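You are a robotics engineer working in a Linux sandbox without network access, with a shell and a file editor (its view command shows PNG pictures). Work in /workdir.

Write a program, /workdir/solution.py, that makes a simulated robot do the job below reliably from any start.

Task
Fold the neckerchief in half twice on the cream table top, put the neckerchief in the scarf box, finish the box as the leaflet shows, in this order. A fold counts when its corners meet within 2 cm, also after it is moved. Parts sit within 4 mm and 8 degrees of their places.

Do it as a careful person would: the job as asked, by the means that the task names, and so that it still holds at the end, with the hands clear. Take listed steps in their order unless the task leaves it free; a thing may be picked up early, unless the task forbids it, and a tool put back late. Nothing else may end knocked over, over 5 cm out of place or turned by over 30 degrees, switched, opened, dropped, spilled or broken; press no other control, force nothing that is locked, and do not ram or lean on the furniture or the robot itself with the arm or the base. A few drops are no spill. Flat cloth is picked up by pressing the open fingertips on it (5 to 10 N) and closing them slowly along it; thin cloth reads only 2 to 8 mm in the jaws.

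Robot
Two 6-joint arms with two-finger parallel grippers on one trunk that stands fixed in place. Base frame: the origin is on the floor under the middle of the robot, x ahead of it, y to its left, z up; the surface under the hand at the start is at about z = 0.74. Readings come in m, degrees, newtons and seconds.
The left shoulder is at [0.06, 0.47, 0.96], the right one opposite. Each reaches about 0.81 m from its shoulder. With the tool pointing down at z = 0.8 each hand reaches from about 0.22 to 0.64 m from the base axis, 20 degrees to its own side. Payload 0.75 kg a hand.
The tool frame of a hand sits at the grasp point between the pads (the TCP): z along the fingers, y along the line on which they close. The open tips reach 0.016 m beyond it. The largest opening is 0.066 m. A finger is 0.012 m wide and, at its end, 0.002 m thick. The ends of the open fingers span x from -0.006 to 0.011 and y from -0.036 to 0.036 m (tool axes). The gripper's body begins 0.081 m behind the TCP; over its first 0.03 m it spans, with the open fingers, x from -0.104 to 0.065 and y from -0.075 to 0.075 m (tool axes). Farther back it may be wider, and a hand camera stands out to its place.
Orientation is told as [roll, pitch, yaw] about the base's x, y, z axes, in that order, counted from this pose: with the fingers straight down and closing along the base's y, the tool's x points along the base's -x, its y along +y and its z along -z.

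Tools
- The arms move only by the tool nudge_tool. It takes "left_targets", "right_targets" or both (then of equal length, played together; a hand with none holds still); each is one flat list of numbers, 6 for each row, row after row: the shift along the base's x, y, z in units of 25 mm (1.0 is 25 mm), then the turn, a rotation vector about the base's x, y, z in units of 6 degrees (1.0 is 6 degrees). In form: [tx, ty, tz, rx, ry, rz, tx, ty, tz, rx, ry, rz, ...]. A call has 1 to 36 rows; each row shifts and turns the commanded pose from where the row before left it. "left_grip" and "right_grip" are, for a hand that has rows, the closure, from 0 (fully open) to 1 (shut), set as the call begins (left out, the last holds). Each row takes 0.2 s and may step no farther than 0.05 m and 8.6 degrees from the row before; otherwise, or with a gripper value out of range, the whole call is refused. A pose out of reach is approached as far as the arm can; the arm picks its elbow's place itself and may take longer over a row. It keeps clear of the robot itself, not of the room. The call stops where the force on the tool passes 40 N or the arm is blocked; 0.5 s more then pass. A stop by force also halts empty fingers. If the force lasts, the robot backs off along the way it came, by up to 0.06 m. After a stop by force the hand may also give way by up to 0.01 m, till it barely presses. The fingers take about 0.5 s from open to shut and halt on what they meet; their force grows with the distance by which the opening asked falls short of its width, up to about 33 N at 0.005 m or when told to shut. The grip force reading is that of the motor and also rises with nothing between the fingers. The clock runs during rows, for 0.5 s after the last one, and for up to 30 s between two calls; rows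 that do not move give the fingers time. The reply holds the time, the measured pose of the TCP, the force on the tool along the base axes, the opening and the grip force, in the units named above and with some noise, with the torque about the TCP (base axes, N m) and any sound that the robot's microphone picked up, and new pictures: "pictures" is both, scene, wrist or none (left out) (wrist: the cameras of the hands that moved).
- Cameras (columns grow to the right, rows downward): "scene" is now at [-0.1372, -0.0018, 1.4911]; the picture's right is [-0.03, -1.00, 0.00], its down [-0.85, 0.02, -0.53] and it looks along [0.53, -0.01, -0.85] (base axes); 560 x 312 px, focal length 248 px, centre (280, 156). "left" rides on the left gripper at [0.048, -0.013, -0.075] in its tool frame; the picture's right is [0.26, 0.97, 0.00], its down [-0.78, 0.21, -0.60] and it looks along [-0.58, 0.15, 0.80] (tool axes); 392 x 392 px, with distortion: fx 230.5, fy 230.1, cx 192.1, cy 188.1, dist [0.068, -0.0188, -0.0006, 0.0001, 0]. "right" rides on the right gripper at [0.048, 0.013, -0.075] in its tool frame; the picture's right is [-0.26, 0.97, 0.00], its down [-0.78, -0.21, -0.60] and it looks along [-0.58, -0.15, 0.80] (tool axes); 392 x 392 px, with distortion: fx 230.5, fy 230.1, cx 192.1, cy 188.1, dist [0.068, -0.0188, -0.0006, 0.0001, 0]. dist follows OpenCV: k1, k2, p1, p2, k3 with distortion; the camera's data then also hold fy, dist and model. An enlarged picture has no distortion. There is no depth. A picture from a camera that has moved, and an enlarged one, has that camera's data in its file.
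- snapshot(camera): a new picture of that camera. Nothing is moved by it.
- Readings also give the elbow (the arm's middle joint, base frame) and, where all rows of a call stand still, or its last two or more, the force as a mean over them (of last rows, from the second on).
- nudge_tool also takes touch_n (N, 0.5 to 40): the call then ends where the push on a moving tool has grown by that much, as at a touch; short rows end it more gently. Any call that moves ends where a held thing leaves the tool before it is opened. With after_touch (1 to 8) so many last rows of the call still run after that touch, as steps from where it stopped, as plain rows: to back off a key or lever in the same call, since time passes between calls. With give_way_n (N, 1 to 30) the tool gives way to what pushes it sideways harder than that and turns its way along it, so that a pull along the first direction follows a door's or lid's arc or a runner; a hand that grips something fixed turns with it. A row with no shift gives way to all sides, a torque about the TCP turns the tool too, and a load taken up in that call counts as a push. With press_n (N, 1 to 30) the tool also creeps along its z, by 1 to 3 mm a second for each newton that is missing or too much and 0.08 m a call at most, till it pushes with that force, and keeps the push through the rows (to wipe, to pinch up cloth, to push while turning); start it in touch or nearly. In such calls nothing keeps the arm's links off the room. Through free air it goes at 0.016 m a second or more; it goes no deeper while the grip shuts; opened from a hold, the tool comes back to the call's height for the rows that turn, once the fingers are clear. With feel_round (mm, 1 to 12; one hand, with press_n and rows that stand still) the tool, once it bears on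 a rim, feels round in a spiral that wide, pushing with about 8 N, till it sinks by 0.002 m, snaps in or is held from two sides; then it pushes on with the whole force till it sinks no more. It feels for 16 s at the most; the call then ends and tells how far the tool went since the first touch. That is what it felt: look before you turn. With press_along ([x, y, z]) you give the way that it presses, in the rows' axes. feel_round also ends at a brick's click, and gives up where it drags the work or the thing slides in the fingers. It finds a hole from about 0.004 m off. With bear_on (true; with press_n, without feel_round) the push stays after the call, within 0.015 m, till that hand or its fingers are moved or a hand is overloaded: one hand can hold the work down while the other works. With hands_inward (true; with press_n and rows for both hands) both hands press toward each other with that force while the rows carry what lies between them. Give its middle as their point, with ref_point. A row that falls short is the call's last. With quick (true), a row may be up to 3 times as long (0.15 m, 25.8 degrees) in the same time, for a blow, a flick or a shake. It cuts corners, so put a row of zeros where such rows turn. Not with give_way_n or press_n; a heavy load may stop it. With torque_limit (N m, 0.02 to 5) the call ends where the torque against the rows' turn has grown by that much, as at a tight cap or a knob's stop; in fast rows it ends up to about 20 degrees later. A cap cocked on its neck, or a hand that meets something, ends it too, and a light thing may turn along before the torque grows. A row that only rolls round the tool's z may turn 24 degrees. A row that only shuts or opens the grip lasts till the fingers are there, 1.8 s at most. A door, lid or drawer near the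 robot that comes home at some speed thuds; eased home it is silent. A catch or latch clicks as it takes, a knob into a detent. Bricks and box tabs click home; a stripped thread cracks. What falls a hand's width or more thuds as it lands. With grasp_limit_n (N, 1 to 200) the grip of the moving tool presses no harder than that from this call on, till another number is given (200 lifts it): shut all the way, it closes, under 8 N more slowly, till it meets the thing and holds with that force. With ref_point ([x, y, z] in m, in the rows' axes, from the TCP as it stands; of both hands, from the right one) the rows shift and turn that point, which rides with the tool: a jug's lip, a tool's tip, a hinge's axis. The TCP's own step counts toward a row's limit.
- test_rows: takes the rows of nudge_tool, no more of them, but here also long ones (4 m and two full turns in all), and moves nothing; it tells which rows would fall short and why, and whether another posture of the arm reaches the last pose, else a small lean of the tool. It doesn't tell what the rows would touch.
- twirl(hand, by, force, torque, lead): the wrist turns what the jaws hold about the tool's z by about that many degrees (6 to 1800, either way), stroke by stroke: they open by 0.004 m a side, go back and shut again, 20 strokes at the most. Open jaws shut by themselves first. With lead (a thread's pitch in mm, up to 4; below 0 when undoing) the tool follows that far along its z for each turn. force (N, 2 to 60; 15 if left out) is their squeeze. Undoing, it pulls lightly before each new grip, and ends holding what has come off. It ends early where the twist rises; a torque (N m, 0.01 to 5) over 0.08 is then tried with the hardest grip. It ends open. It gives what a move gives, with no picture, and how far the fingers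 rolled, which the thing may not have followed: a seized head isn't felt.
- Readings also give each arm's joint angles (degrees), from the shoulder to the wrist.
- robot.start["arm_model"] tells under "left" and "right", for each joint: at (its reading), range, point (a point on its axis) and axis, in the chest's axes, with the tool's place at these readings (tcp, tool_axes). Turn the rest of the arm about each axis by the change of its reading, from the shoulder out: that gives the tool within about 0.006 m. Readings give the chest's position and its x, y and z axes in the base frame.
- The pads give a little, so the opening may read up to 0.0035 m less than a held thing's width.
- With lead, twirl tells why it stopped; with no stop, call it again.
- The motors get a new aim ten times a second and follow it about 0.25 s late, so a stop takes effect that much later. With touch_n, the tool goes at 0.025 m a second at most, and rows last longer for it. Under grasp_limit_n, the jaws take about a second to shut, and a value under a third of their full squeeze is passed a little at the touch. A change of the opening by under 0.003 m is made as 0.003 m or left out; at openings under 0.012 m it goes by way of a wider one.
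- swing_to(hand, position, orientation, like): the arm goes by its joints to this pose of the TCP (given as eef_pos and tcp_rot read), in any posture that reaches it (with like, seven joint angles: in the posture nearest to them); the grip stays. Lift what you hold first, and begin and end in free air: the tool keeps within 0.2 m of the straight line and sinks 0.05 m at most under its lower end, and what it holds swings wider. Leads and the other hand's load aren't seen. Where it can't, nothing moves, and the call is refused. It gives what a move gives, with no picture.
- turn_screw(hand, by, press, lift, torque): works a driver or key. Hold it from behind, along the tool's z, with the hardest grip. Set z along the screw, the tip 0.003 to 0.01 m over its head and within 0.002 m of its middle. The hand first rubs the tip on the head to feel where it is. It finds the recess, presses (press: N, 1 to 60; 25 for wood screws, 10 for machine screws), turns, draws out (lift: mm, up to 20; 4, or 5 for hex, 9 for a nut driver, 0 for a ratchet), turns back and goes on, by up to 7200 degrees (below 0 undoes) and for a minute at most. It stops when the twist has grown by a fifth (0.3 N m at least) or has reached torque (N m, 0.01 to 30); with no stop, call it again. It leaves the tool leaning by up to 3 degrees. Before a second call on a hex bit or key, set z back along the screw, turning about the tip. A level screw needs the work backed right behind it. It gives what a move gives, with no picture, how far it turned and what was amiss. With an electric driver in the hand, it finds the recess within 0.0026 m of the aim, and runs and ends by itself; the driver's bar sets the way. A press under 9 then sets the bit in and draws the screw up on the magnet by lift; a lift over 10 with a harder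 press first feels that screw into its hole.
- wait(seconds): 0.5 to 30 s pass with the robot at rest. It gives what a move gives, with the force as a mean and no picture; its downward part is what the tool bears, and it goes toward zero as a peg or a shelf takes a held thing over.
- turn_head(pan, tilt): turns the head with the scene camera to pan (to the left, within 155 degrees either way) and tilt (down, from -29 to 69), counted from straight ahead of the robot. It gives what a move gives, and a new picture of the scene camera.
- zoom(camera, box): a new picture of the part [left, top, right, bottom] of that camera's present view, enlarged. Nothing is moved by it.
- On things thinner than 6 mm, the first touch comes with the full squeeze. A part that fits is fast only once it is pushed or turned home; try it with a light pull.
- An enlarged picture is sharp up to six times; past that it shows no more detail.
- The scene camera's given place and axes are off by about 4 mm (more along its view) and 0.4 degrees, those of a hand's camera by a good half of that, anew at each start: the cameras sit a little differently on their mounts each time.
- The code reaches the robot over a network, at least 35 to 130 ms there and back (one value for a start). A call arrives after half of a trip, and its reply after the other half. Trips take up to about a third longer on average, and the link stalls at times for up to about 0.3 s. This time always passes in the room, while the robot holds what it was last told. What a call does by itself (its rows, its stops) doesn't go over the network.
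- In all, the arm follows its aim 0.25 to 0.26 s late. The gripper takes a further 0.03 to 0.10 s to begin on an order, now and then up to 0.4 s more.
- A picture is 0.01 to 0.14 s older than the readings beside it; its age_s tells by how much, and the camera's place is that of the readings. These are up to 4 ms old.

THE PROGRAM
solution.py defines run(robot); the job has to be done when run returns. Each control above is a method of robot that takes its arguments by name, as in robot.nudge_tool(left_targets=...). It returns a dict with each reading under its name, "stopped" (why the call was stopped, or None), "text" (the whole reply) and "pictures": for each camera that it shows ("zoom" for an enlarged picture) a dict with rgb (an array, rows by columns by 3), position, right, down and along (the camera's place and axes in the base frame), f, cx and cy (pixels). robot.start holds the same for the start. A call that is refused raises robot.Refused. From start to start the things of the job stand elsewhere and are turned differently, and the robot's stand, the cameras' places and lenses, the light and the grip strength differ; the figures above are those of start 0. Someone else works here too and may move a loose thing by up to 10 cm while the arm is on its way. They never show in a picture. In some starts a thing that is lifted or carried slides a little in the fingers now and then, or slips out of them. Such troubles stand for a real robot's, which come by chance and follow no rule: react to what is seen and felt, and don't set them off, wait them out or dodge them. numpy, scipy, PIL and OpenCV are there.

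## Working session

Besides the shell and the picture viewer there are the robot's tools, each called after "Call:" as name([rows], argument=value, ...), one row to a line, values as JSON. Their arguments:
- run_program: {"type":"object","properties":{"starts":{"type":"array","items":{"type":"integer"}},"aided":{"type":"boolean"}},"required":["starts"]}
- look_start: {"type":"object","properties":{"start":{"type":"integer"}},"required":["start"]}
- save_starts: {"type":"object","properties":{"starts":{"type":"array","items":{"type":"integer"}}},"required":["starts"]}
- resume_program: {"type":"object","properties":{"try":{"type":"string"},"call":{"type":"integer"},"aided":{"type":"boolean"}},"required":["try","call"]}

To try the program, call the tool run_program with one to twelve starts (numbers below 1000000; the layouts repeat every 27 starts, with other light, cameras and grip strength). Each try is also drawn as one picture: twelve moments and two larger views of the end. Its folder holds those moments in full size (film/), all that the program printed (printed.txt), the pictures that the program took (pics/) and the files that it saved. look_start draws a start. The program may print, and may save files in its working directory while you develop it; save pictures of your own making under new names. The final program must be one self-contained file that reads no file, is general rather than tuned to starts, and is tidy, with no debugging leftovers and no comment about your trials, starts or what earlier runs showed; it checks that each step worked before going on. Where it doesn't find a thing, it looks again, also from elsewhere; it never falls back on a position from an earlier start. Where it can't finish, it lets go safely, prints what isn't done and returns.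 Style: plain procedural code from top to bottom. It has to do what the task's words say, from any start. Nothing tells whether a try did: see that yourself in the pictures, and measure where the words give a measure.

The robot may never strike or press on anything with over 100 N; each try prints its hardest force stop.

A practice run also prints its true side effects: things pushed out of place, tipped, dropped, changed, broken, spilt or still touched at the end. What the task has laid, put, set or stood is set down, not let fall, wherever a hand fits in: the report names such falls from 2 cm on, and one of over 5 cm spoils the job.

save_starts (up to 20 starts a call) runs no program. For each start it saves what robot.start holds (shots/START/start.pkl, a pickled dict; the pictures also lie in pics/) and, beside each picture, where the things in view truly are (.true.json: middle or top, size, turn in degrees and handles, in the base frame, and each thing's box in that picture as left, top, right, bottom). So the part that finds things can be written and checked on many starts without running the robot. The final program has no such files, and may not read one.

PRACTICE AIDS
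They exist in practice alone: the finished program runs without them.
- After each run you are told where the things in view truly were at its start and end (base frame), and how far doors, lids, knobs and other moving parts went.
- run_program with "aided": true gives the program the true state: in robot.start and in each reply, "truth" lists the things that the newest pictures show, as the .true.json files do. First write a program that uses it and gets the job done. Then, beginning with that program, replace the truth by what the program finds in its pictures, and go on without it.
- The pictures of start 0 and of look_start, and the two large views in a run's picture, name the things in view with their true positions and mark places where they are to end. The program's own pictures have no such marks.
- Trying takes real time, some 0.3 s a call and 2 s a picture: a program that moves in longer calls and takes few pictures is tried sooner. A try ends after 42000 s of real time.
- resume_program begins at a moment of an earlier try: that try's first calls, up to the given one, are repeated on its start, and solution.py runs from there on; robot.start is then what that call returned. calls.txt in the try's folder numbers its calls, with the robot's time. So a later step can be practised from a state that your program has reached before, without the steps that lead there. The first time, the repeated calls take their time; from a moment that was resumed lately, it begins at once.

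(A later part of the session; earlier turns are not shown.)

```bash
cd /workdir; cat dev/p7_cloth.py
```

```text
# ---------------------------------------------------------------- holding the cloth

CLOTH_SQUEEZE = 7
PINCH_SPAN = 0.045
ONE_LAYER = 0.00245                         # a pinched single layer reads less than this
CORNER_HOLD = np.array([0.031, 0.015])      # along the edge on which the jaws close, and in from it


def holds_cloth(*hands):
    return all(opening(hand) > 0.0012 for hand in hands)


def pinch_choice(hand, xy, way, wish=None):
    """(cost, yaw, lean) of the easiest pinch at xy that closes along `way`; the cost is infinite if there is none."""
    best = (np.inf, 0.0, 0.0)
    out, blocks = outward(hand, xy), np.vstack([[PLATE], carton_blocks("box"), carton_blocks("lid")])
    for yaw in (out + wrap(bearing(way) + side - out) for side in (90, -90)):
        ahead = 1 if abs(yaw - out) < 90 else -1
        for lean in np.array([0, 6, 12, -8, 18, 24, -16, 30, 36]) * ahead:
            T = tool_pose(above(xy, 0.0), yaw, lean)
            if clearance(gripper_points(T, PINCH_SPAN), blocks) > 0.008 and reaches(hand, T, shifted(T, UP * 0.08)):
                best = min(best, (abs(lean) / 15 + abs(yaw - (out if wish is None else wish)) / 90, yaw, lean))
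                break
    return best


def hover(spots, aside=0.0):
    """Brings the open hands over their spots (xy, yaw, lean), each from its own side, and has their cameras look."""
    goals = {hand: tool_pose(above(xy, 0.075), yaw, lean) for hand, (xy, yaw, lean) in spots.items()}
    if aside:
        swing({hand: shifted(T, [0, aside * SIDE[hand], 0.03]) for hand, T in goals.items()})
    swing(goals, grips={hand: JAWS for hand in spots}, rest=2, pictures="wrist")


def close_look(hand, plan, xy, radius=0.09, within=0.017):
    """Where the hand's picture shows the bit of cloth that the plan has at xy; None if it is no longer there."""
    view = hand_view(hand)
    close = cloth_plan(view, xy - 0.12, xy + 0.12)
    points = xy + patch((-radius, radius), (-radius, radius))
    near_cloth = cv2.dilate(plan["red"].astype(np.float32), np.ones((9, 9))) * cv2.erode(plan["seen"].astype(np.float32), np.ones((7, 7)), borderValue=0)
    points = points[(np.linalg.norm(points - xy, axis=1) < radius) & (plan_sample(plan, near_cloth, points) > 0.5)]
    shift = np.zeros(2)
    for blur in (0.005, 0.002):
        due = plan_at(plan, points, blur)[0]

        def misses(shift):
            ink, seen = plan_at(close, points + shift, blur)
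            return (ink - seen * due) / max(np.linalg.norm(seen * due), 1e-3)
        shift = least_squares(lambda shift: np.r_[misses(shift), 10 * shift], shift, x_scale=1e-3, max_nfev=12).x
    note("close look", hand, shift * 1000, "%.2f" % (misses(shift) ** 2).sum())
    dump("close_" + hand, (view, plan["view"], xy))
    return xy + shift if (misses(shift) ** 2).sum() < 0.85 and np.linalg.norm(shift) < within else None


def come_down(goals, span):
    """Lowers the hands to their goals in steps that never go back up, so that the joints' friction keeps its way."""
    for attempt in range(3):
        glide({hand: [shifted(T, UP * 0.04)] for hand, T in goals.items()}, step=0.02, grips=span if isinstance(span, dict) else dict.fromkeys(goals, span))
        for room in (0.029, 0.021, 0.015, 0.01, 0.006, 0.003):
            glide({hand: [shifted(T, UP * min(room, pose(hand)[2, 3] - T[2, 3] - 0.0015))] for hand, T in goals.items()}, step=0.015)
        note("down", [(pose(hand) - T)[:3, 3] * 1000 for hand, T in goals.items()])
        if all(abs((pose(hand) - T)[:2, 3] @ T[:2, 1]) < 0.002 for hand, T in goals.items()):
            break


def press_on(spots, high=0.0, span=PINCH_SPAN, force=7):
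    """Presses the open fingertips evenly on the cloth at each spot (xy, yaw, lean)."""
    come_down({hand: tool_pose(above(xy, 0.002 + high), yaw, lean) for hand, (xy, yaw, lean) in spots.items()}, span)
    still(spots, 8, press_n=force, press_along=[0, 0, -1])
    level = {hand: np.r_[0, 0, 0, np.cross(UP, pose(hand)[:3, 1]) * pose(hand)[2, 1]] for hand in spots}
    nudge({hand: [row] + [np.zeros(6)] * 3 for hand, row in level.items()}, press_n=force, press_along=[0, 0, -1])
    note("pressed", [(tips(hand) - above(spots[hand][0], 0)) * 1000 for hand in spots])
    peek("pressed", spots)


def press_true(spots, high):
    """Presses on the cloth, and once more with a better aim where a hand has slid along the line on which it closes."""
    aims = dict(spots)
    for _ in range(3):
        press_on(aims, high)
        ways = {hand: heading(yaw + 90) for hand, (_, yaw, _) in aims.items()}
        slid = {hand: (tips(hand)[:2] - spots[hand][0]) @ way for hand, way in ways.items()}
        aims = {hand: (xy - slid[hand] * ways[hand], *grip) for hand, (xy, *grip) in aims.items() if abs(slid[hand]) > 0.0032}
        if not aims:
            return


def gather(hands, force=7):
    """Shuts the pressing fingers slowly."""
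    still(hands, 10, {hand: 0 for hand in hands}, press_n=force, press_along=[0, 0, -1], grasp_limit_n=CLOTH_SQUEEZE)
    stuck = [hand for hand in hands if opening(hand) > 0.0055]
    if stuck:
        note("stuck", [opening(hand) for hand in hands])
        still(stuck, 5, dict.fromkeys(stuck, 0), press_n=force, grasp_limit_n=CLOTH_SQUEEZE + 2)
    note("pinched", [(hand, opening(hand)) for hand in hands])
    peek("pinched", hands)


def pinch(spots, high=0.0, exact=False):
    """Pinches the cloth at each spot (xy, yaw, lean) and lifts a little; tells whether the hands have it."""
    (press_true if exact else press_on)(spots, high)
    gather(list(spots))
    lift(spots, 0.04)
    note("lifted", [opening(hand) for hand in spots])
    return holds_cloth(*spots) and all(opening(hand) < 0.007 for hand in spots)


def leaning_poses(hand, points, sag=0.025):
    """Tool poses for (x, y, height, yaw) of the fingertips, leaning outward as far as the reach asks for."""
    leans = [0]
    for *xy, height, yaw in points:
        out = outward(hand, xy)             # the motors' aim lies above and beyond the sagging hand
        poses = ((lean, tool_pose(above(xy, height), yaw, lean, out)) for lean in range(max(leans[-1] - 8, 0), 110, 4))
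        leans.append(next((lean for lean, T in poses if reaches(hand, T, shifted(T, sag * np.r_[heading(out) / 2, 1]), margin=5)), None))
        if leans[-1] is None:
            raise Trouble(f"the {hand} arm cannot carry the cloth to {np.round([*xy, height], 2)}")
    leans, steps = np.array(leans[1:]), np.arange(len(points))
    leans = (leans - 6 * abs(steps[:, None] - steps)).max(1)
    leans = np.convolve(np.pad(leans, 1, "edge"), [0.25, 0.5, 0.25], "valid")
    return [tool_pose(above(xy, height), yaw, lean, outward(hand, xy)) for (*xy, height, yaw), lean in zip(points, leans)]


def haul(paths, brisk=False, **options):
    """Takes the fingertips through (x, y, height, yaw), in one quick row each if brisk; tells whether they have got there
    with the cloth."""
    points = {hand: [np.r_[tips(hand) - UP * W["table"], yaw_of(hand)]] for hand in paths}
    for goals in zip(*paths.values()):
        count = 3 if brisk else 1 + int(max(max(dist(points[hand][-1][:3], goal[:3]) / 0.03, abs(points[hand][-1][3] - goal[3]) / 6)
                                            for hand, goal in zip(paths, goals)))
        for hand, goal in zip(paths, goals):
            points[hand] += list(np.linspace(points[hand][-1], goal, count + 1)[1:])
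    for hand, way in points.items():        # the wrist does not roll all the way round
        for point in way[1:]:
            point[3] = np.clip(point[3], outward(hand, point) - 160, outward(hand, point) + 160)
    begun = 1
    for sag in (0.025, 0.055):              # an arm that has fallen short goes on with more lean
        poses = {hand: leaning_poses(hand, way[begun:], sag) for hand, way in points.items()}
        if brisk:
            glide({hand: way[2::3] for hand, way in poses.items()}, 0.148, 24.0, quick=True, **options)
        else:
            glide(poses, 0.046, **options)
        left = sum(np.linalg.norm(np.array(way)[:, :3] + UP * W["table"] - tips(hand), axis=1) for hand, way in points.items())
        note("haul", [((tips(hand) - above(way[-1], way[-1][2])) * 1000).round() for hand, way in points.items()], [opening(hand) for hand in paths])
        if left[-1] < 0.04 * len(paths) or brisk or W["reply"]["stopped"] or not holds_cloth(*paths):
            break
        begun = max(int(left.argmin()), 1)
    return holds_cloth(*paths) and left[-1] < 0.05 * len(paths)


def haul_both(path, half, yaws, **options):
    """Takes both hands, `half` to either side of the cloth's middle line, through (x, height)."""
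    return haul({hand: [(x, cloth_middle() + SIDE[hand] * half, height, yaws[hand]) for x, height in path] for hand in HANDS},
                **options)


def let_go(*hands):
    """Opens the hands and draws them back from the cloth."""
    still(hands, 3, dict.fromkeys(hands, 0.035))
    glide({hand: [shifted(pose(hand), -0.07 * pose(hand)[:3, 2])] for hand in hands}, step=0.015)


def put_down():
    """Lays what the hands still hold of the cloth on the middle of the table, and parks them."""
    holding = [hand for hand in HANDS if holds_cloth(hand) and opening(hand) < 0.015 and tips(hand)[2] > W["table"] + 0.05]
    for hand in HANDS:
        if hand not in holding and tips(hand)[2] < W["table"] + 0.06:
            still([hand], 3, {hand: max(opening(hand), 0.035)})
    park(*(hand for hand in HANDS if hand not in holding))
    if holding:
        half = min(dist(tips("left"), tips("right")) / 2, 0.15) if len(holding) == 2 else 0.05
        try:
            uncross_wrists(holding)
            haul({hand: [(x, cloth_middle() + SIDE[hand] * half, height, np.clip(yaw_of(hand), -135, 135))
                         for x, height in ((0.36, np.clip(tips(hand)[2] - W["table"], 0.15, 0.3)), (0.46, 0.04))] for hand in holding})
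        finally:
            let_go(*holding)
            park(*holding)


# ---------------------------------------------------------------- spreading the cloth

def hold_on(hand, sheet, u, doubt):
    """A hold on the sheet's first edge, at the length u along it."""
    xy, corner = on_sheet(sheet, (u, CORNER_HOLD[1])), bool(u < CLOTH / 2)
    inward = bearing(unit(sheet[2]) + corner * unit(sheet[1]))
    cost, yaw, lean = pinch_choice(hand, xy, sheet[1], inward + SIDE[hand] * 40)
    return {"hand": hand, "spot": (xy, yaw, lean), "corner": corner, "cost": cost + doubt,
            "twist": SIDE[hand] * 40 + wrap(yaw - inward - SIDE[hand] * 40), "sense": np.sign(np.linalg.det(sheet[1:]))}


def corner_holds(hand, plan, sheets):
    """Holds at flat corners, closing along each sheet's first edge."""
    near = patch((0.006, 0.065), (0.006, 0.03))
    return [hold_on(hand, sheet, CORNER_HOLD[0], 4 * (print_misses(plan, sheet, near, 0.002) ** 2).sum()) for sheet in sheets]


def single_holds(hands, plan, worth, borders=True):
    """Holds on a single layer, the best first. worth(xy) tells how well a place suits; below zero it does not."""
    corners = [way for sheet, _ in find_corners(plan, 0.42) if worth(sheet[0]) > 0 for way in (sheet, flipped(sheet))]
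    edges = [(sheet, 3 + 8 * miss - worth(xy)) for sheet, miss in (find_borders(plan) if borders else [])
             for xy in [on_sheet(sheet, (CLOTH / 2, 0))] if worth(xy) > 0]
    holds = [hold for hand in hands for hold in corner_holds(hand, plan, corners)]
    holds += [hold_on(hand, sheet, CLOTH / 2, doubt) for hand in hands for sheet, doubt in sorted(edges, key=lambda edge: edge[1])[:12]]
    return sorted((hold for hold in holds if hold["cost"] < np.inf), key=lambda hold: hold["cost"])


def take_hold(plan, hold, thickest=ONE_LAYER):
    """Pinches the cloth at a hold; lets go again if more than one layer has come along."""
    hand, (xy, yaw, lean) = hold["hand"], hold["spot"]
    dump("tip", (plan["view"], [], hold["spot"]))
    note("HOLD", hand, "corner" * hold["corner"], xy, "%.0f %.0f cost %.1f twist %.0f" % (yaw, lean, hold["cost"], hold["twist"]))
    hover({hand: hold["spot"]})
    xy = close_look(hand, plan, xy, 0.04, 0.012)
    if xy is not None and pinch({hand: (xy, yaw, lean)}, 0.002) and opening(hand) < thickest:
        return True
    if xy is not None:
        lift([hand], -0.025)
        let_go(hand)
    park(hand)
    return False


def table_end():
    """An x at which cloth hangs down in front of the table. Drawn up over the edge from there, it cannot tuck under."""
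    return 0.175 + ahead()


def trail_tip(hold, turned, lower):
    """Lets the cloth hang from one hold and draws it onto the table, so that its farthest corner trails. Gives the way to that."""
    hand, side = hold["hand"], SIDE[hold["hand"]]
    start, end = np.array([table_end(), -side * 0.07]), np.array([0.59 + ahead(), side * 0.19])
    yaw = hold["twist"] - side * (148 - turned)
    up = [(*tips(hand)[:2], 0.3, yaw_of(hand)), (0.3, -side * 0.02, 0.55, yaw), (*start, 0.55, yaw)]
    over = [(*start, 0.4 - lower, yaw), (*(start + end) / 2, 0.37 - lower, yaw), (*end, 0.27 - lower, yaw)]
    return unit(start - end) if haul({hand: up}, rest=5) and haul({hand: over}, rest=1) else None


def on_corner(hold):
    """Whether a hand has a corner and nothing else."""
    return hold["corner"] and opening(hold["hand"]) < ONE_LAYER


def trail_corner(holds, half):
    """Lets the cloth hang from two holds and draws it onto the table. Gives the plan and the holds on corners that trail
    there, the best first: those next to a corner that is held."""
    yaws = {hand: hold["twist"] - SIDE[hand] * 90 for hand, hold in holds.items()}
    near = table_end()
    if not haul_both([(0.42, 0.3), (0.3, 0.44), (near, 0.44)], half, yaws, rest=5):
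        return None, []
    oc("hang0")
    if not haul_both([(near, 0.22), (near + 0.2, 0.19), (near + 0.42, 0.07)], half, yaws, rest=1):
        return None, []
    plan = see_cloth()
    dump("trail", plan["view"])
    meet("TRAILED")
    sheets, found = [way for sheet, _ in find_corners(plan, 0.42) for way in (sheet, flipped(sheet))], []
    keepers = [hand for hand in HANDS if on_corner(holds[hand])]
    for keeper in keepers or HANDS:
        for sheet in sheets:
            way = tips(keeper)[:2] - sheet[0]
            if 0.25 < np.linalg.norm(way) < 0.4 and unit(way) @ unit(sheet[1]) > 0.9 or not keepers and way[0] > 0.15:
                along, across = corner_holds(OTHER[keeper], plan, [sheet, flipped(sheet)])
                shared = {"last": bool(keepers), "sense": along["sense"]}
                doubt = 1.5 * (bool(keepers) and along["sense"] != SIDE[OTHER[keeper]])
                found += [{**hold, **shared, "across": k, "cost": hold["cost"] + 2 * k + doubt} for k, hold in enumerate((along, across))]
    return plan, sorted((hold for hold in found if hold["cost"] < np.inf), key=lambda hold: hold["cost"])


def hang_by_two_corners(plan, attempt):
    """From any heap: gets a corner into each hand, two that are neighbours. Gives the holds, the older first, or None.

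    Hung from a point of its edge, the cloth ends in a corner; hung from that point and that corner, in a neighbour of it.
    """
    middle = np.median(W["cloth"], axis=0)
    choices = single_holds(HANDS, plan, lambda xy: 10 * dist(xy, middle))
    choices = [hold for k, hold in enumerate(choices) if all(dist(hold["spot"][0], other["spot"][0]) > 0.025 for other in choices[:k])]
    if attempt % 4 >= min(len(choices) + 1, 3) or not choices:
        return fetch_cloth(attempt // 2)
    kept, new, lower = choices[attempt % 4 % len(choices)], None, 0.0
    if not take_hold(plan, kept, 0.003 + 0.001 * (attempt % 4)):
        return None
    for turned in (0, 50, -40, 90, 0, 50):
        if new is None:
            way = trail_tip(kept, turned, lower)
            if way is None:
                return None
            plan = see_cloth()
            dump("trail", plan["view"])
            meet("TRAILED")
            last = ((plan["low"] + cloth_outline(plan)[0] * plan["cell"]) @ way).max()
            if last - tips(kept["hand"])[:2] @ way < 0.2:
                lower = min(lower + 0.1, 0.2)
            choices = single_holds([OTHER[kept["hand"]]], plan, lambda xy: 20 * (xy @ way - last + 0.1), on_corner(kept) or turned == 90)
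            if not choices or not take_hold(plan, choices[0]):
                continue
            new = choices[0]
        mark("PC")
        holds = {hold["hand"]: hold for hold in (kept, new)}
        half = dist(tips("left"), tips("right")) / 2
        plan, choices = trail_corner(holds, half)
        if not choices and holds_cloth(*HANDS):
            plan, choices = trail_corner(holds, half - 0.03)
        if not holds_cloth(*HANDS):
            return None
        free = choices[0]["hand"] if choices else (kept if on_corner(new) else new)["hand"]
        kept, new, lower = holds[OTHER[free]], None, 0.0
        let_go(free)
        if choices and take_hold(plan, choices[0]):
            new = choices[0]
            if new["last"]:
                return kept, new
        else:
            park(free)
    return None


def hang_taut(yaws, most):
    """Lifts the cloth by two corners and takes the hands apart till it holds them back, or up to `most`. Gives half their
    distance, or None if the cloth is lost."""
    def apart(step):
        nudge({hand: [[0, SIDE[hand] * step / 2, 0, 0, 0, 0], np.zeros(6)] for hand in HANDS})
        return tips("left")[1] - tips("right")[1]
    x, _, z = (tips("left") + tips("right")) / 2
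    if not haul_both([(np.clip(x, 0.36, 0.48), height) for height in (np.clip(z - W["table"], 0.15, 0.39), 0.39)], 0.124, yaws):
        return None
    widths = [apart(0.012)]
    while widths[-1] < most - 0.008 and len(widths) < 16:
        widths.append(apart(0.012))
        if widths[-1] - widths[-2] < 0.006:
            widths.append(apart(-0.026))
            break
    note("taut", np.array(widths) * 1000)
    return widths[-1] / 2 if holds_cloth(*HANDS) else None


# The x and the height of the hands. The first way begins with a level run, so that the hem trails when it lands and does not tuck under.
LAY_TOWARD = [(0.655, 0.412), (0.517, 0.392), (0.455, 0.29), (0.41, 0.155), (0.315, 0.068), (0.262, 0.018)]
LAY_AWAY = [(0.175, 0.29), (0.3, 0.27), (0.45, 0.2), (0.56, 0.11), (0.617, 0.05), (0.635, 0.028)]


def lay_flat(half, yaws, toward):
    """Lays out the cloth that hangs taut from two corners. It is to trail on the side on which it leaves the fingers."""
    reach = shoulder("left")[0] + np.sqrt(0.7 ** 2 - (shoulder("left")[1] + abs(cloth_middle()) - half) ** 2)
    path = [(min(x + ahead(), reach), height) for x, height in (LAY_TOWARD if toward else LAY_AWAY)]
    if toward:
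        laid = haul_both(path[:1], half, yaws, rest=10) and haul_both(path[1:], half, yaws, brisk=True, rest=2)
        dump("laid", see_cloth()["view"]); meet("LAID")  # DEV
    else:
        laid = haul_both([(0.3, 0.47), (table_end(), 0.47)], half, yaws, rest=6) and haul_both(path, half, yaws, rest=2)
    if laid:
        let_go(*HANDS)
```

```bash
cd /workdir; cat dev/p1_core.py
```

```text
"""Folds the neckerchief twice, packs it and five small gifts into the scarf box, and puts the lid on.

All lengths are in metres in the base frame and all angles in degrees, joint angles (radians) apart.
"""
import cv2
import numpy as np
from scipy.ndimage import map_coordinates
from scipy.optimize import least_squares
from scipy.spatial import ConvexHull
from scipy.spatial.transform import Rotation

HANDS = ("left", "right")
SIDE = {"left": 1, "right": -1}
OTHER = {"left": "right", "right": "left"}
JOINTS = [0, 1, 3, 4, 5, 6]                 # the third of the seven readings is no joint
UP = np.array([0.0, 0.0, 1.0])
FINGERS_DOWN = np.diag([-1.0, 1.0, -1.0])
TIP = 0.016                                 # fingertips beyond the TCP
JAWS = 0.066                                # widest opening

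W = {}                                      # the robot, its last reply and all that has been measured


class Trouble(Exception):
    """A step that cannot be finished."""


# ---------------------------------------------------------------- geometry

def unit(v):
    v = np.asarray(v, float)
    return v / max(np.linalg.norm(v), 1e-12)


def dist(a, b):
    return float(np.linalg.norm(np.asarray(a, float) - np.asarray(b, float)))


def wrap(angle, period=360.0):
    return (angle + period / 2) % period - period / 2


def heading(angle):
    return np.array([np.cos(np.radians(angle)), np.sin(np.radians(angle))])


def bearing(v):
    return float(np.degrees(np.arctan2(v[1], v[0])))


def turn(rotvec):
    return cv2.Rodrigues(np.asarray(rotvec, float))[0]


def turn_of(matrix):
    return Rotation.from_matrix(matrix).as_rotvec()


def frame(position, rotation=None):
    T = np.eye(4)
    T[:3, 3] = position
    if rotation is not None:
        T[:3, :3] = rotation
    return T


def apply(T, points):
    return np.asarray(points, float) @ T[:3, :3].T + T[:3, 3]


def shifted(T, by):
    return frame(T[:3, 3] + by, T[:3, :3])


def above(xy, height):
    """The point that lies `height` over the table at xy."""
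    return np.array([xy[0], xy[1], W["table"] + height])


def flat_frame(place, height=0.0):
    """The frame of a thing that lies level at place = (x, y, yaw)."""
    return frame(above(place, height), turn(UP * np.radians(place[2])))


def tool_pose(point, yaw, lean=0.0, toward=None, depth=TIP):
    """The TCP pose that has the point `depth` along the fingers at `point`.

    The jaws close across the direction `yaw`; the fingers lean by `lean` toward the direction `toward`.
    """
    axis = np.append(heading((yaw if toward is None else toward) - 90), 0)
    R = turn(axis * np.radians(lean)) @ turn(UP * np.radians(yaw)) @ FINGERS_DOWN
    return frame(np.asarray(point, float) - depth * R[:, 2], R)


def between(A, B, t):
    R = turn(t * turn_of(B[:3, :3] @ A[:3, :3].T)) @ A[:3, :3]
    return frame(A[:3, 3] * (1 - t) + B[:3, 3] * t, R)


def gap(A, B):
    """The distance and the angle between two poses."""
    return dist(A[:3, 3], B[:3, 3]), float(np.degrees(np.linalg.norm(turn_of(B[:3, :3] @ A[:3, :3].T))))


# ---------------------------------------------------------------- the arms

def load_arms(start):
    chest = np.array(start["chest position"])
    for hand in HANDS:
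        model = start["arm_model"][hand]
        W[hand] = {
            "at": np.radians(model["at"])[JOINTS],
            "range": np.radians(model["range"])[JOINTS],
            "axes": np.array([unit(model["axis"][j]) for j in JOINTS]),
            "points": np.array(model["point"])[JOINTS] + chest,
            "tool": frame(model["tcp"] + chest, Rotation.from_matrix(np.array(model["tool_axes"]).T).as_matrix()),
            "offsets": np.zeros(6),         # true joint angles minus their readings
            "base": np.eye(4),              # true place of the whole arm, from its given one
            "mount": np.eye(4),             # true place of the hand's camera, from its given one
        }


def chain(hand, q):
    """The tool pose at the joint angles q, with each joint's axis and a point on it."""
    arm, T, axes, points = W[hand], np.eye(4), [], []
    for axis, point, angle in zip(arm["axes"], arm["points"], q - arm["at"]):
        axes.append(T[:3, :3] @ axis)
        points.append(apply(T, point))
        R = turn(axis * angle)
        T = T @ frame(point - R @ point, R)
    return T @ arm["tool"], np.array(axes), np.array(points)


def shoulder(hand):
    return W[hand]["points"][1]


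def outward(hand, point):
    """The direction from the hand's shoulder to a point."""
    return bearing(np.asarray(point)[:2] - shoulder(hand)[:2])


def solve_arm(hand, goal, seed=None, margin=3.0):
    """True joint angles, elbow up, that give the pose; None if the arm cannot take it."""
    goal = np.linalg.inv(W[hand]["base"]) @ goal
    if seed is None:
        waist = np.radians(outward(hand, goal[:3, 3] - 0.2 * goal[:3, 2])) * W[hand]["axes"][0][2]
        q = np.array([waist, 0.3, 1.4, 0.0, 1.2, 0.0])
        T, axes, _ = chain(hand, q)
        x = turn(np.cross(goal[:3, 2], T[:3, 2])) @ goal[:3, 0]
        q[5] = np.arctan2(np.cross(T[:3, 0], x) @ axes[5], T[:3, 0] @ x)
    else:
        q = np.array(seed)
    for _ in range(40):
        T, axes, points = chain(hand, q)
        error = np.r_[goal[:3, 3] - T[:3, 3], 0.2 * turn_of(goal[:3, :3] @ T[:3, :3].T)]
        if np.linalg.norm(error) < 2e-5:
            break
        J = np.vstack([np.cross(axes, T[:3, 3] - points).T, 0.2 * axes.T])
        step = np.linalg.solve(J.T @ J + 1e-5 * np.eye(6), J.T @ error)
        q += step * min(1.0, 0.3 / np.abs(step).max())
    else:
        return None
    if seed is None:
        q[5] = wrap(q[5], 2 * np.pi)
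    low, high = W[hand]["range"].T
    room = np.radians(margin)
    if (q < low + room).any() or (q > high - room).any():
        return None
    if q[2] < np.radians(20) + room or q[2] > np.radians(155):
        return None                         # stretched or folded up
    if margin >= 0 and (q[4] < np.radians(12) or abs(q[3]) > np.radians(100)):
        return None                         # close to a wrist flip
    return q


def reaches(hand, *poses, margin=3.0):
    """Whether the arm can pass through these poses, one after the other."""
    q = None
    for T in poses:
        q = solve_arm(hand, T, q, margin)
        if q is None:
            return False
    return True


def read_joints(hand, reply=None):
    return np.radians((reply or W["reply"])[hand + "_joint angles"])[JOINTS]


def read_pose(hand, reply=None):
    reply = reply or W["reply"]
    R = Rotation.from_euler("xyz", reply[hand + "_tcp_rot"], degrees=True).as_matrix()
    return frame(reply[hand + "_eef_pos"], R @ FINGERS_DOWN)


def correction(hand, q, errors):
    """What takes a pose as read at the joint readings q to the true one."""
    return errors["base"] @ chain(hand, q + errors["offsets"])[0] @ np.linalg.inv(chain(hand, q)[0])


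def pose(hand):
    """The true pose of the TCP."""
    return correction(hand, read_joints(hand), W[hand]) @ read_pose(hand)


def tips(hand):
    return apply(pose(hand), [0, 0, TIP])


def yaw_of(hand):
    """The yaw that the hand has once its lean is taken out, within half a turn of the way from its shoulder."""
    R = pose(hand)[:3, :3]
    R = turn(unit(np.cross(R[:, 2], -UP)) * np.arccos(np.clip(-R[2, 2], -1, 1))) @ R
    out = outward(hand, tips(hand))
    return out + wrap(bearing(-R[:, 0]) - out)


def opening(hand):
    return W["reply"][hand + "_grip_width"]


# ---------------------------------------------------------------- moving

def nudge(rows, grips=None, **options):
    """One call of nudge_tool. rows: for each hand (n, 6) steps in metres and radians; grips: openings."""
    scale = np.array([1 / 0.025] * 3 + [np.degrees(1) / 6] * 3)
    for hand, steps in rows.items():
        options[hand + "_targets"] = (np.asarray(steps, float) * scale).ravel().tolist()
    for hand, width in (grips or {}).items():
        options[hand + "_grip"] = float(np.clip(1 - width / JAWS, 0, 1))
    W["reply"] = W["robot"].nudge_tool(**options)
    return W["reply"]


def still(hands, count=1, grips=None, **options):
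    return nudge({hand: np.zeros((count, 6)) for hand in hands}, grips, **options)


def play(postures, rest=0, grips=None, **options):
    """Takes the arms through true joint angles, one set a row, and then rests for some rows."""
    rows = {}
    for hand, path in postures.items():
        poses = [chain(hand, q - W[hand]["offsets"])[0] for q in path]
        poses.insert(0, chain(hand, read_joints(hand))[0])
        poses[0][:3, 3] = read_pose(hand)[:3, 3]
        rows[hand] = [np.r_[B[:3, 3] - A[:3, 3], turn_of(B[:3, :3] @ A[:3, :3].T)] for A, B in zip(poses, poses[1:])]
        rows[hand] += [np.zeros(6)] * rest
    count = len(next(iter(rows.values())))
    calls = -(-count // 36)
    for k, part in enumerate(np.array_split(np.arange(count), calls)):
        chosen = {key: value for key, value in options.items() if key != "pictures" or k == calls - 1}
        reply = nudge({hand: [steps[i] for i in part] for hand, steps in rows.items()}, grips, **chosen)
        if reply["stopped"]:
            break
    return reply


def posture(hand):
    return read_joints(hand) + W[hand]["offsets"]


def glide(paths, step=0.03, swivel=7.0, **options):
    """Moves each hand along straight lines through its list of poses; the hands keep time."""
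    now = {hand: pose(hand) for hand in paths}
    postures = {hand: [posture(hand)] for hand in paths}
    for goals in zip(*paths.values()):
        gaps = [gap(now[hand], goal) for hand, goal in zip(paths, goals)]
        count = int(np.ceil(max(max(d / step, a / swivel, 0.01) for d, a in gaps)))
        for hand, goal in zip(paths, goals):
            for i in range(1, count + 1):
                q = solve_arm(hand, between(now[hand], goal, i / count), postures[hand][-1], margin=-3.0)
                if q is None:
                    raise Trouble(f"the {hand} arm cannot follow its path")
                postures[hand].append(q)
            now[hand] = goal
    return play({hand: path[1:] for hand, path in postures.items()}, **options)


def swing(goals, step=0.04, **options):
    """Moves the hands by their joints to these poses, never lower on the way than at the lower end."""
    ends = {}
    for hand, goal in goals.items():
        ends[hand] = solve_arm(hand, goal, margin=0.0)
        if ends[hand] is None:
            raise Trouble(f"the {hand} arm cannot reach {np.round(goal[:3, 3], 2)}")
    t = np.linspace(0, 1, 25)[:, None]
    count = 1
    for hand, end in ends.items():
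        poses = [chain(hand, q)[0] for q in posture(hand) * (1 - t) + end * t]
        pace = max(max(d / step, a / 7.5) for d, a in map(gap, poses, poses[1:]))
        count = max(count, int(np.ceil(pace * 24)))
    postures = {}
    for hand, end in ends.items():
        t = np.linspace(0, 1, count + 1)[1:, None]
        floor = min(pose(hand)[2, 3], goals[hand][2, 3])
        postures[hand] = []
        for q in posture(hand) * (1 - t) + end * t:
            T = W[hand]["base"] @ chain(hand, q)[0]
            raised = solve_arm(hand, shifted(T, UP * (floor - T[2, 3])), q, -3.0) if T[2, 3] < floor else None
            postures[hand].append(q if raised is None else raised)
    return play(postures, **options)


def cross_wrist(hand, pitch):
    """Bends the wrist through its straight position to this angle, while the fingertips keep their place."""
    q = posture(hand)
    place = apply(chain(hand, q)[0], [0, 0, TIP]) + 0.01 * UP
    q[4] = np.radians(pitch)
    for _ in range(10):
        T, axes, points = chain(hand, q)
        tip = apply(T, [0, 0, TIP])
        q[:3] += np.linalg.solve(np.cross(axes[:3], tip - points[:3]).T, place - tip)
    q -= W[hand]["offsets"]
    T = chain(hand, q)[0]
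    angles = Rotation.from_matrix(T[:3, :3] @ FINGERS_DOWN).as_euler("xyz", degrees=True)
    W["reply"] = W["robot"].swing_to(hand=hand, position=T[:3, 3].tolist(), orientation=angles.tolist(),
                                     like=np.insert(np.degrees(q), 2, 0).tolist())


def uncross_wrists(hands):
    for hand in hands:
        if posture(hand)[4] < 0:
            cross_wrist(hand, 25)


def settle(goals, within=0.002, tries=3, **options):
    """Corrects what sag and friction have left between the hands and their goals."""
    for _ in range(tries):
        off = [hand for hand in goals if gap(pose(hand), goals[hand])[0] > within]
        if not off:
            break
        glide({hand: [goals[hand]] for hand in off}, step=0.01, rest=1, **options)


def rest_pose(hand):
    return tool_pose(shoulder(hand) + [0.24, 0.2 * SIDE[hand], 0.06], 0)


def park(*hands, **options):
    """Takes the hands up and out to the sides, where they hide nothing from the head camera."""
    hands = [hand for hand in hands if gap(pose(hand), rest_pose(hand))[0] > 0.03]
    low = {hand: [shifted(pose(hand), UP * (W["table"] + 0.13 - tips(hand)[2]))]
           for hand in hands if tips(hand)[2] < W["table"] + 0.11}
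    low = {hand: path for hand, path in low.items() if reaches(hand, pose(hand), *path, margin=-3.0)}
    if low:
        glide(low)
    uncross_wrists(hands)
    if hands:
        swing({hand: rest_pose(hand) for hand in hands}, **options)


# ---------------------------------------------------------------- the cameras

def given_frame(picture):
    axes = np.stack([picture["right"], picture["down"], picture["along"]], 1)
    return frame(picture["position"], Rotation.from_matrix(axes).as_matrix())


def view_of(picture, camera):
    """A picture together with the true place of its camera."""
    view = {"rgb": picture["rgb"], "camera": camera, "given": given_frame(picture), "dist": picture.get("dist"),
            "f": np.array([picture["f"], picture.get("fy", picture["f"])]),
            "centre": np.array([picture["cx"], picture["cy"]])}
    if camera != "scene":
        view["q"] = read_joints(camera)
        view["tool"] = pose(camera)
        view["opening"] = opening(camera)
    view["T"] = camera_frame(view, W[camera])
    return view


def camera_frame(view, errors):
    T = view["given"] @ errors["mount"]
    return T if view["camera"] == "scene" else correction(view["camera"], view["q"], errors) @ T


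def distort(view, xy):
    if view["dist"] is None:
        return xy
    k1, k2, p1, p2, k3 = view["dist"]
    x, y = xy[..., 0], xy[..., 1]
    r = np.minimum(x * x + y * y, 2.5)
    gain = 1 + k1 * r + k2 * r ** 2 + k3 * r ** 3
    return np.stack([x * gain + 2 * p1 * x * y + p2 * (r + 2 * x * x),
                     y * gain + p1 * (r + 2 * y * y) + 2 * p2 * x * y], -1)


def project(view, points, T=None):
    """Pixel coordinates of points; the middle of the first pixel is (0.5, 0.5)."""
    T = view["T"] if T is None else T
    local = (np.asarray(points, float) - T[:3, 3]) @ T[:3, :3]
    return distort(view, local[..., :2] / np.maximum(local[..., 2:], 1e-3)) * view["f"] + view["centre"]


def rays(view, pixels):
    seen = (np.asarray(pixels, float) - view["centre"]) / view["f"]
    xy = seen.copy()
    for _ in range(6):
        xy += seen - distort(view, xy)
    return np.concatenate([xy, np.ones_like(xy[..., :1])], -1) @ view["T"][:3, :3].T


def on_level(view, pixels, height):
    """Where the rays through these pixels pass at `height` over the table."""
    way, eye = rays(view, pixels), view["T"][:3, 3]
    return eye + way * ((W["table"] + height - eye[2]) / np.minimum(way[..., 2:], -1e-3))


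def sample(image, pixels):
    return map_coordinates(image, [pixels[..., 1] - 0.5, pixels[..., 0] - 0.5], order=1, mode="nearest")


def in_picture(view, pixels, border=1):
    rows, columns = view["rgb"].shape[:2]
    return ((pixels > border) & (pixels < np.array([columns, rows]) - border)).all(-1)


def look():
    W["overview"] = view_of(W["robot"].snapshot(camera="scene")["pictures"]["scene"], "scene")
    return W["overview"]


def look_at(points, border=0.02):
    """An enlarged picture from the head camera that shows these points and a border round them."""
    wide = W["overview"]
    points = np.atleast_2d(points)
    pixels = project(wide, np.vstack([points + d for d in np.vstack([np.eye(3), -np.eye(3)]) * border]))
    size = np.array(wide["rgb"].shape[1::-1])
    half = size / 2 * np.clip((np.ptp(pixels, axis=0) / size).max(), 1 / 6, 0.9)
    middle = np.clip((pixels.min(0) + pixels.max(0)) / 2, half, size - half)
    box = np.round(np.r_[middle - half, middle + half]).astype(int).tolist()
    return view_of(W["robot"].zoom(camera="scene", box=box)["pictures"]["zoom"], "scene")


def hand_view(hand):
    """The picture that came with the last reply, or a new one."""
    pictures = W["reply"]["pictures"]
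    return view_of((pictures if hand in pictures else W["robot"].snapshot(camera=hand)["pictures"])[hand], hand)


def plan_of(view, low, high, height, cell):
    """The picture redrawn from above at `height` over the table: rows go with x, columns with y."""
    x, y = np.meshgrid(np.arange(low[0], high[0], cell), np.arange(low[1], high[1], cell), indexing="ij")
    pixels = project(view, np.stack([x, y, np.full_like(x, W["table"] + height)], -1))
    where = (pixels - 0.5).astype(np.float32)
    return cv2.remap(view["rgb"], where[..., 0], where[..., 1], cv2.INTER_LINEAR), in_picture(view, pixels)


def learn_tint(view):
    """Notes the colour of the cream table top in this camera: colours are told relative to it."""
    rgb, seen = plan_of(view, (0.25, -0.6), (0.7, 0.6), 0.0, 0.005)
    colours = rgb[seen].astype(float)
    light = colours[:, 1] > 0.7 * np.percentile(colours[:, 1], 90)
    W[view["camera"]]["tint"] = np.median(colours[light], 0)


def colour(view, rgb=None, blur=0.8):
    """Redness, blueness and lightness (logarithms; the table top has zero of each)."""
    rgb = cv2.GaussianBlur((view["rgb"] if rgb is None else rgb).astype(np.float32), (0, 0), blur)
    tint = W[view["camera"]]["tint"]
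    r, g, b = np.moveaxis(np.log(rgb / tint + 0.04), -1, 0) - np.log(1.04)
    return r - g, b - g, np.maximum(np.maximum(r, g), b)


def navy(view, rgb=None):
    red, blue, light = colour(view, rgb)
    return (blue - red > 0.4) & (red < 0.05) & (blue > 0.25) & (light < -0.1)
```

```bash
cd /workdir; cat dev/p6_print.py dev/p8_dev.py dev/m_all.py dev/x_util.py dev/build.py
```

```text
# ---------------------------------------------------------------- reading the neckerchief's print

CLOTH = 0.39                                # length of a side
LYING = 0.002                               # height of the cloth's upper face on the table
CELL = 0.002


def ink_of_print(u, v):
    """The print at the distances u and v from two edges: 1 is white, 0 red and -1 blue."""
    inside = np.minimum(np.minimum(u, CLOTH - u), np.minimum(v, CLOTH - v))
    i, j = np.round((u - CLOTH / 2) / 0.03), np.round((v - CLOTH / 2) / 0.03)
    off = abs(u - CLOTH / 2 - 0.03 * i) + abs(v - CLOTH / 2 - 0.03 * j)
    dots = np.where((i + j) % 2, off < 0.008, 0.6 * (off < 0.0035)) * (inside > 0.06)
    return dots + (abs(inside - 0.0172) < 0.0033) - 1.0 * (abs(inside - 0.0455) < 0.0055)


def soft_print(blur):
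    """The blurred print, one cell a millimetre."""
    if ("print", blur) not in W:
        u, v = (np.mgrid[:round(CLOTH * 1000), :round(CLOTH * 1000)] + 0.5) / 1000
        W["print", blur] = cv2.GaussianBlur(ink_of_print(u, v).astype(np.float32), (0, 0), blur * 1000)
    return W["print", blur]


def cloth_plan(view, low, high, height=LYING, cell=CELL):
    """The inks that a picture shows between two corners of the table, redrawn from above."""
    fine, seen = plan_of(view, low, np.asarray(high) + 1e-6, height, cell / 2)
    red, blue, light = colour(view, fine, 0.5)
    if view["camera"] != "scene":           # the black fingers hide what is behind them
        seen &= cv2.dilate(((light < -1.1) & (red < 0.3) & (blue < 0.3)).astype(np.uint8), np.ones((5, 5))) == 0
    ink = np.clip((0.8 - red) / 0.6, 0, 1) * np.clip((0.28 - blue) / 0.08, -1, 1)
    rows, columns = np.array(ink.shape) // 2 * 2
    ink, red, seen = (cv2.resize(part[:rows, :columns].astype(np.float32), (columns // 2, rows // 2), interpolation=cv2.INTER_AREA)
                      for part in (ink * seen, cloth_red(view, fine) & seen, seen))
    return {"ink": ink, "red": red > 0.5, "seen": seen > 0.9, "low": np.asarray(low) + cell / 4, "cell": cell}


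def plan_sample(plan, image, points):
    """The values of an image that is laid out like the plan, at these points of the table."""
    return map_coordinates(image.astype(np.float32, copy=False), np.moveaxis((points - plan["low"]) / plan["cell"], -1, 0), order=1)


def plan_at(plan, points, blur):
    """The blurred ink at these points of the table, and how well they are seen."""
    if blur not in plan:
        plan[blur] = [cv2.GaussianBlur(plan[part].astype(np.float32), (0, 0), blur / plan["cell"]) for part in ("ink", "seen")]
    return [plan_sample(plan, part, points) for part in plan[blur]]


def print_misses(plan, sheet, uv, blur):
    """How the plan differs from the print at the cloth points uv, laid out by sheet = (corner, way of u, way of v)."""
    ink, seen = plan_at(plan, on_sheet(sheet, uv), blur)
    due = map_coordinates(soft_print(blur + 0.0003), uv.T * 1000 - 0.5, order=1, mode="nearest")
    return (ink - seen * due) / max(np.linalg.norm(seen * due), 1e-3) + (seen.mean() < 0.4) / np.sqrt(len(uv))


def on_sheet(sheet, uv):
    return sheet[0] + np.asarray(uv, float) @ sheet[1:]


def patch(u_range, v_range):
    return np.mgrid[u_range[0]:u_range[1]:0.0025, v_range[0]:v_range[1]:0.0025].reshape(2, -1).T


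def fit_print(plan, sheet, uv, blurs=(0.003, 0.0015)):
    """Shifts, turns and shears the sheet till its print matches the plan at uv; gives it with what is left over."""
    middle = uv.mean(0)

    def laid(x):
        ways = np.array([heading(x[2]) * x[4], heading(x[3]) * x[5]])
        return np.vstack([x[:2] - middle @ ways, ways])
    x = guess = np.r_[on_sheet(sheet, middle), bearing(sheet[1]), bearing(sheet[2]), 1.0, 1.0]
    for blur in blurs:
        x = least_squares(lambda x: np.r_[print_misses(plan, laid(x), uv, blur), (x - guess) * [12, 12, 0.008, 0.008, 2, 2]], x,
                          x_scale=[1e-3, 1e-3, 1.0, 1.0, 0.02, 0.02], max_nfev=12).x
    return laid(x), float((print_misses(plan, laid(x), uv, blurs[-1]) ** 2).sum())


CORNER_PATCH = patch((0.006, 0.085), (0.006, 0.085))


def find_corners(plan, limit=0.5):
    """The cloth's corners that lie flat and in sight, clearest first: (sheet, how badly the print matches)."""
    ink = cv2.GaussianBlur(plan["ink"], (0, 0), 0.002 / plan["cell"])
    reach = int(0.1 / plan["cell"])
    grid = np.stack(np.mgrid[-reach:reach + 1, -reach:reach + 1], -1) * plan["cell"]
    halves = {1: [], -1: []}
    for angle in range(0, 360, 6):
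        for side, misses in halves.items():
            u, v = grid @ heading(angle), grid @ heading(angle + 90 * side)
            used = ((v > 0.005) & (v < np.minimum(u, 0.062)) & (u < 0.085)).astype(np.float32)
            due = used * map_coordinates(soft_print(0.0023), [u * 1000, v * 1000], order=1, mode="nearest")
            misses.append(1 + (cv2.filter2D(ink * ink, -1, used) - 2 * cv2.filter2D(ink, -1, due)) / (due ** 2).sum())
    first, second = np.array(halves[1]), np.array(halves[-1])
    both = np.array([first + np.roll(second, -k, 0) + 0.02 * abs(k - 15) for k in range(12, 19)])
    best = both.min((0, 1)) / 2
    fits = []
    while best.min() < limit + 0.25 and len(fits) < 8:
        i, j = np.unravel_index(best.argmin(), best.shape)
        k, angle = np.unravel_index(both[:, :, i, j].argmin(), both.shape[:2])
        sheet = np.array([plan["low"] + plan["cell"] * np.array([i, j]), heading(6 * angle), heading(6 * (angle + 12 + k))])
        fits.append(fit_print(plan, sheet, CORNER_PATCH))
        cv2.circle(best, (int(j), int(i)), int(0.035 / plan["cell"]), 9.0, -1)
    corners = []
    for sheet, miss in sorted(fits, key=lambda fit: fit[1]):
        if miss < limit and abs(sheet[1] @ sheet[2]) < 0.42 and all(dist(sheet[0], other[0]) > 0.025 for other, _ in corners):
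            corners.append((sheet, miss))
    return corners


NODES = np.linspace(0.03, CLOTH - 0.03, 7)  # the print is followed from node to node


def node_patch(node):
    return patch(*np.clip(NODES[list(node), None] + [-0.045, 0.045], [0.006, 0.08], [CLOTH - 0.08, CLOTH - 0.006]))


def follow_print(plan, corner):
    """How the cloth lies as far as its print can be followed from a corner: a sheet for each node (i, j)."""
    sheets, waiting, tried = {}, [(0.0, (0, 0), corner)], []
    while waiting:
        waiting.sort(key=lambda entry: -entry[0])
        _, node, guess = waiting.pop()
        if node in sheets or tried.count(node) > 1:
            continue
        tried.append(node)
        sheet, miss = fit_print(plan, guess, node_patch(node), (0.004, 0.002))
        uv = NODES[list(node)]
        if miss < 0.3 and dist(on_sheet(sheet, uv), on_sheet(guess, uv)) < 0.01 and abs(sheet[1] @ sheet[2]) < 0.45:
            sheets[node] = sheet
            waiting += [(miss, (node[0] + i, node[1] + j), sheet) for i, j in ((1, 0), (0, 1), (-1, 0), (0, -1))
                        if 0 <= node[0] + i < len(NODES) and 0 <= node[1] + j < len(NODES)]
    return sheets


def flipped(sheet):
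    return sheet[[0, 2, 1]]


def flat_part(plan, corners):
    """The largest part of the cloth that can be followed from one of its corners."""
    best = {}
    for corner in corners:
        if all(dist(on_sheet(sheet, NODES[list(node)]), corner[0]) > 0.06 for node, sheet in best.items()):
            best = max(best, follow_print(plan, corner), key=len)
    return best


def by_edges(sheets):
    """The same sheets four times, told from each edge in turn; the next edge begins where this one ends."""
    edges = [sheets]
    for _ in range(3):
        edges.append({(j, len(NODES) - 1 - i): np.array([on_sheet(sheet, (CLOTH, 0)), sheet[2], -sheet[1]])
                      for (i, j), sheet in edges[-1].items()})
    return edges


def cloth_middle():
    """The y on which the cloth is spread: between box and lid, and as nearly ahead of the robot as can be."""
    low, high = free_lane(0.23)
    return float(np.clip(0.0, low, high) if low < high else (low + high) / 2)


def see_cloth():
    """The plan of the table's middle, from the head camera."""
    low, high = np.array([0.2, cloth_middle() - 0.3]), np.array([0.68, cloth_middle() + 0.3])
    view = look_at([above((x, y), 0.0) for x in (low[0] + 0.02, high[0]) for y in (low[1], high[1])], 0.0)
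    plan = cloth_plan(view, low, high)
    plan["view"] = view  # DEV
    return plan


def cloth_outline(plan):
    """The outline of the largest piece of cloth in the plan, as cells and as a filled mask."""
    filled = np.zeros(plan["red"].shape, np.uint8)
    closed = cv2.morphologyEx(plan["red"].astype(np.uint8), cv2.MORPH_CLOSE, cv2.getStructuringElement(cv2.MORPH_ELLIPSE, (11, 11)))
    outlines = cv2.findContours(closed, cv2.RETR_EXTERNAL, cv2.CHAIN_APPROX_NONE)[0]
    if not outlines or max(map(cv2.contourArea, outlines)) * plan["cell"] ** 2 < 0.002:
        raise Trouble("the neckerchief is not in sight")
    outline = max(outlines, key=cv2.contourArea)
    return outline[:, 0, ::-1], cv2.drawContours(filled, [outline], -1, 1, -1)


BORDER_PATCHES = [patch((CLOTH / 2 - 0.026, CLOTH / 2 + 0.026), (0.006, depth)) for depth in (0.036, 0.058)]


def find_borders(plan):
    """The stretches of the outline that are the cloth's own edge: (sheet with u = CLOTH / 2 there, how badly the print matches)."""
    outline = plan["low"] + cloth_outline(plan)[0] * plan["cell"]
    borders = []
    for k in range(0, len(outline), 6):
        along = unit(outline[(k + 9) % len(outline)] - outline[k - 9])
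        inward = heading(bearing(along) + 90)
        sheet, miss = fit_print(plan, np.array([outline[k] - CLOTH / 2 * along, along, inward]), BORDER_PATCHES[0])
        if miss < 0.55 and abs((on_sheet(sheet, (CLOTH / 2, 0)) - outline[k]) @ inward) < 0.007:
            borders.append((sheet, miss + 0.4 * min((print_misses(plan, sheet, BORDER_PATCHES[1], 0.002) ** 2).sum(), 0.8)))
    return borders


# ======== development only
import pickle, base64, zlib, time
np.set_printoptions(precision=3, suppress=True, linewidth=200)
LOG = open("log.txt", "w")
CALLS = [0]; CPU = [0]
def note(*a):
    print("%.0f #%d" % (W["reply"]["time_s"], CALLS[0]), *a, file=LOG, flush=True)
class Tap:
    def __init__(self, robot): self._r = robot; self.start = robot.start; self.Refused = robot.Refused
    def __getattr__(self, name):
        def call(**kw):
            cpu = time.process_time() - CPU[0]; r = getattr(self._r, name)(**kw); CALLS[0] += 1; CPU[0] = time.process_time()
            if kw.get('quick'): note('quick rows', len(kw.get('left_targets', kw.get('right_targets'))) // 6, 'took %.2f cpu %.2f' % (r['time_s'] - W['reply']['time_s'], cpu))
            if r.get("truth"):
                for t in r["truth"]: TRUTH[t["name"] + ("" if "centre" in t else " top")] = t
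            if r.get("stopped") and "as much as was asked" not in r["stopped"] or "short" in r["text"]:
                note("!!", name, r.get("stopped"), [l for l in r["text"].split("\n") if "short" in l])
            for l in r["text"].split("\n"):
                if "sound" in l or "hear" in l: note("~~", l)
            return r
        return call
TRUTH = {}
def mark(name):
    if "MOCK" in globals(): return
    pickle.dump(({k: v for k, v in W.items() if k != "robot" and isinstance(k, str)}, CALLS[0]), open("mark_%03d_%s.pkl" % (CALLS[0], name), "wb"))
    note("MARK", name, CALLS[0])
def dump(name, obj):
    pickle.dump((obj, {k: v for k, v in W.items() if k != "robot" and isinstance(k, str)}, dict(TRUTH)), open("%03d_%s.pkl" % (CALLS[0], name), "wb"))
def begin(robot):
    if STATE:
        st = robot.start
        key = min(STATE, key=lambda k: abs(k[-1] - st.get("time_s", k[-1])) + (np.abs(np.array(k[:-1]) - st["left_joint angles"]).sum() if "left_joint angles" in st else 0))
        state, n = pickle.loads(zlib.decompress(base64.b64decode(STATE[key])))
        W.update(state); W["robot"] = Tap(robot); CALLS[0] = n; W["reply"]["pictures"] = {}
        if "left_eef_pos" in robot.start: W["reply"] = robot.start
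        note("resumed", n, list(st)[:6]); look()
        return False
    W.update(robot=Tap(robot), reply=robot.start, table=0.74, scene={"mount": np.eye(4)})
    load_arms(robot.start)
    return True
def oc(tag=''):
    look()
    if 'neckerchief' not in TRUTH: return None
    t=TRUTH['neckerchief']; note(tag,np.array(t['own_corners']).ravel(),t['lies_open']); return np.array(t['own_corners'])
def st(tag,h):
    r=W['reply']; note(tag,tips(h),r[h+'_ft_force'],r[h+'_grip_width'],r[h+'_gripper_force'])
PEEK=[0]
def peek(tag,hands):
    if PEEK[0]:
        for h in hands: dump("peek_%s_%s"%(tag,h),hand_view(h))
def meet(tag):
    c=oc(tag)
    if c is not None:
        d=sorted((round(1000*dist(c[i],c[j])),i,j) for i in range(4) for j in range(i)); note(tag,'MEET',d[:2],'max',d[-1][0])
    return c
OFFSET={'left':0,'right':0}
def hanging(tag):
    c=oc()
    if c is None: return
    for h in HANDS:
        t=tips(h); k=np.argsort(abs(c[:,1]-t[1]))[:2]; note(tag,h,k,[(c[i]-t)*1000 for i in sorted(k)])
OPT={}
import os
def pick(options):
    k=len(os.listdir('/workdir/runs')); note('PICK',k,options[k%len(options)]); return options[k%len(options)]
C0=[None]
def drawn(tag):
    c=oc()
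    if c is not None and C0[0] is not None: note('DRAWN',tag,((c-C0[0])[:,1]*1000).round())
SHOTS=[]
def where():
    import traceback, sys
    return '<'.join(f.name for f in traceback.extract_tb(sys.exc_info()[2])[::-1])
def true_state(plan):
    c=meet('STATE'); dump('state',plan['view'])
    if c is None: return 'open'
    d=sorted(dist(c[i],c[j]) for i in range(4) for j in range(i))
    if d[-1]<.02: return 'twice'
    o=TRUTH['neckerchief']['lies_open']
    if d[1]<.02 and .34<d[2] and d[-1]<.42 and .42<o<.58: return 'once'
    return 'open'
OPT.update(until=1000,steps=30,gifts=700)
def run(robot):
    V=[]
    def stage(f,*a):
        try: f(*a); note('DONE',f.__name__,*a); return True
        except Exception as e:
            note('EXC',f.__name__,repr(e)[:200],where())
            try: put_down()
            except Exception as e: note('EXC2',repr(e)[:200],where())
    if begin(robot) and not stage(calibrate): return
    if stage(fold_into_box) and W['reply']['time_s']<OPT['gifts']:
        mark('gifts')
        stage(pack_gifts)
        park(*HANDS); V.append(look_at(carton_corners('box',W['box']),.02)); meet('END'); mark('lid')
        stage(close_box); park(*HANDS)
    dump('x',V)
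    if 'MOCK' not in globals(): W['robot'].turn_head(pan=0,tilt=-25)
def zone(V, c=(.42, 0), b=.25): V.append(look_at([above(c, 0)], b))
def brief(tag,h,t0):
    r=W['reply']
    note(tag,'dt %.1f'%(r['time_s']-t0),'z %.4f'%tips(h)[2],'tilt %.1f %.1f'%tuple(np.degrees(pose(h)[2,[1,0]])),'fz',r[h+'_ft_force'][2],'w',r[h+'_grip_width'],'F',r[h+'_gripper_force'])
def crop(v): return {'rgb':cv2.resize(v['rgb'][10:290,56:336],(312,312))}
def guarded(f):
    def run(robot):
        V=[]; begin(robot)
        try: f(V)
        except Exception as e:
            import traceback; note('EXC',' | '.join(l.strip() for l in traceback.format_exc().split('\n') if '~' not in l and '^' not in l)[-420:])
        dump('x',V)
    return run
"""build.py main_file [mark.pkl] : concatenates dev/p*.py + main into solution.py"""
import sys,glob,zlib,base64,pickle
parts=sorted(glob.glob('/workdir/dev/p[1-7]*.py'))+['/workdir/dev/p8_dev.py']
src=''.join(open(p).read() for p in parts)
st={}
for f in sys.argv[2:]:
    b=open(f,'rb').read(); s,n=pickle.loads(b); print(f.split('/')[-2],'resume at call',n)
    s={k:v for k,v in s.items() if k!='overview'}; s['reply']={k:v for k,v in s['reply'].items() if k!='pictures'}
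    st[tuple(s['reply']['left_joint angles'])+(s['reply']['time_s'],)]=base64.b64encode(zlib.compress(pickle.dumps((s,n)))).decode()
src+="STATE = %r\n"%st+open("/workdir/dev/x_util.py").read()+open(sys.argv[1]).read()
compile(src,'solution.py','exec')
open('/workdir/solution.py','w').write(src)
```

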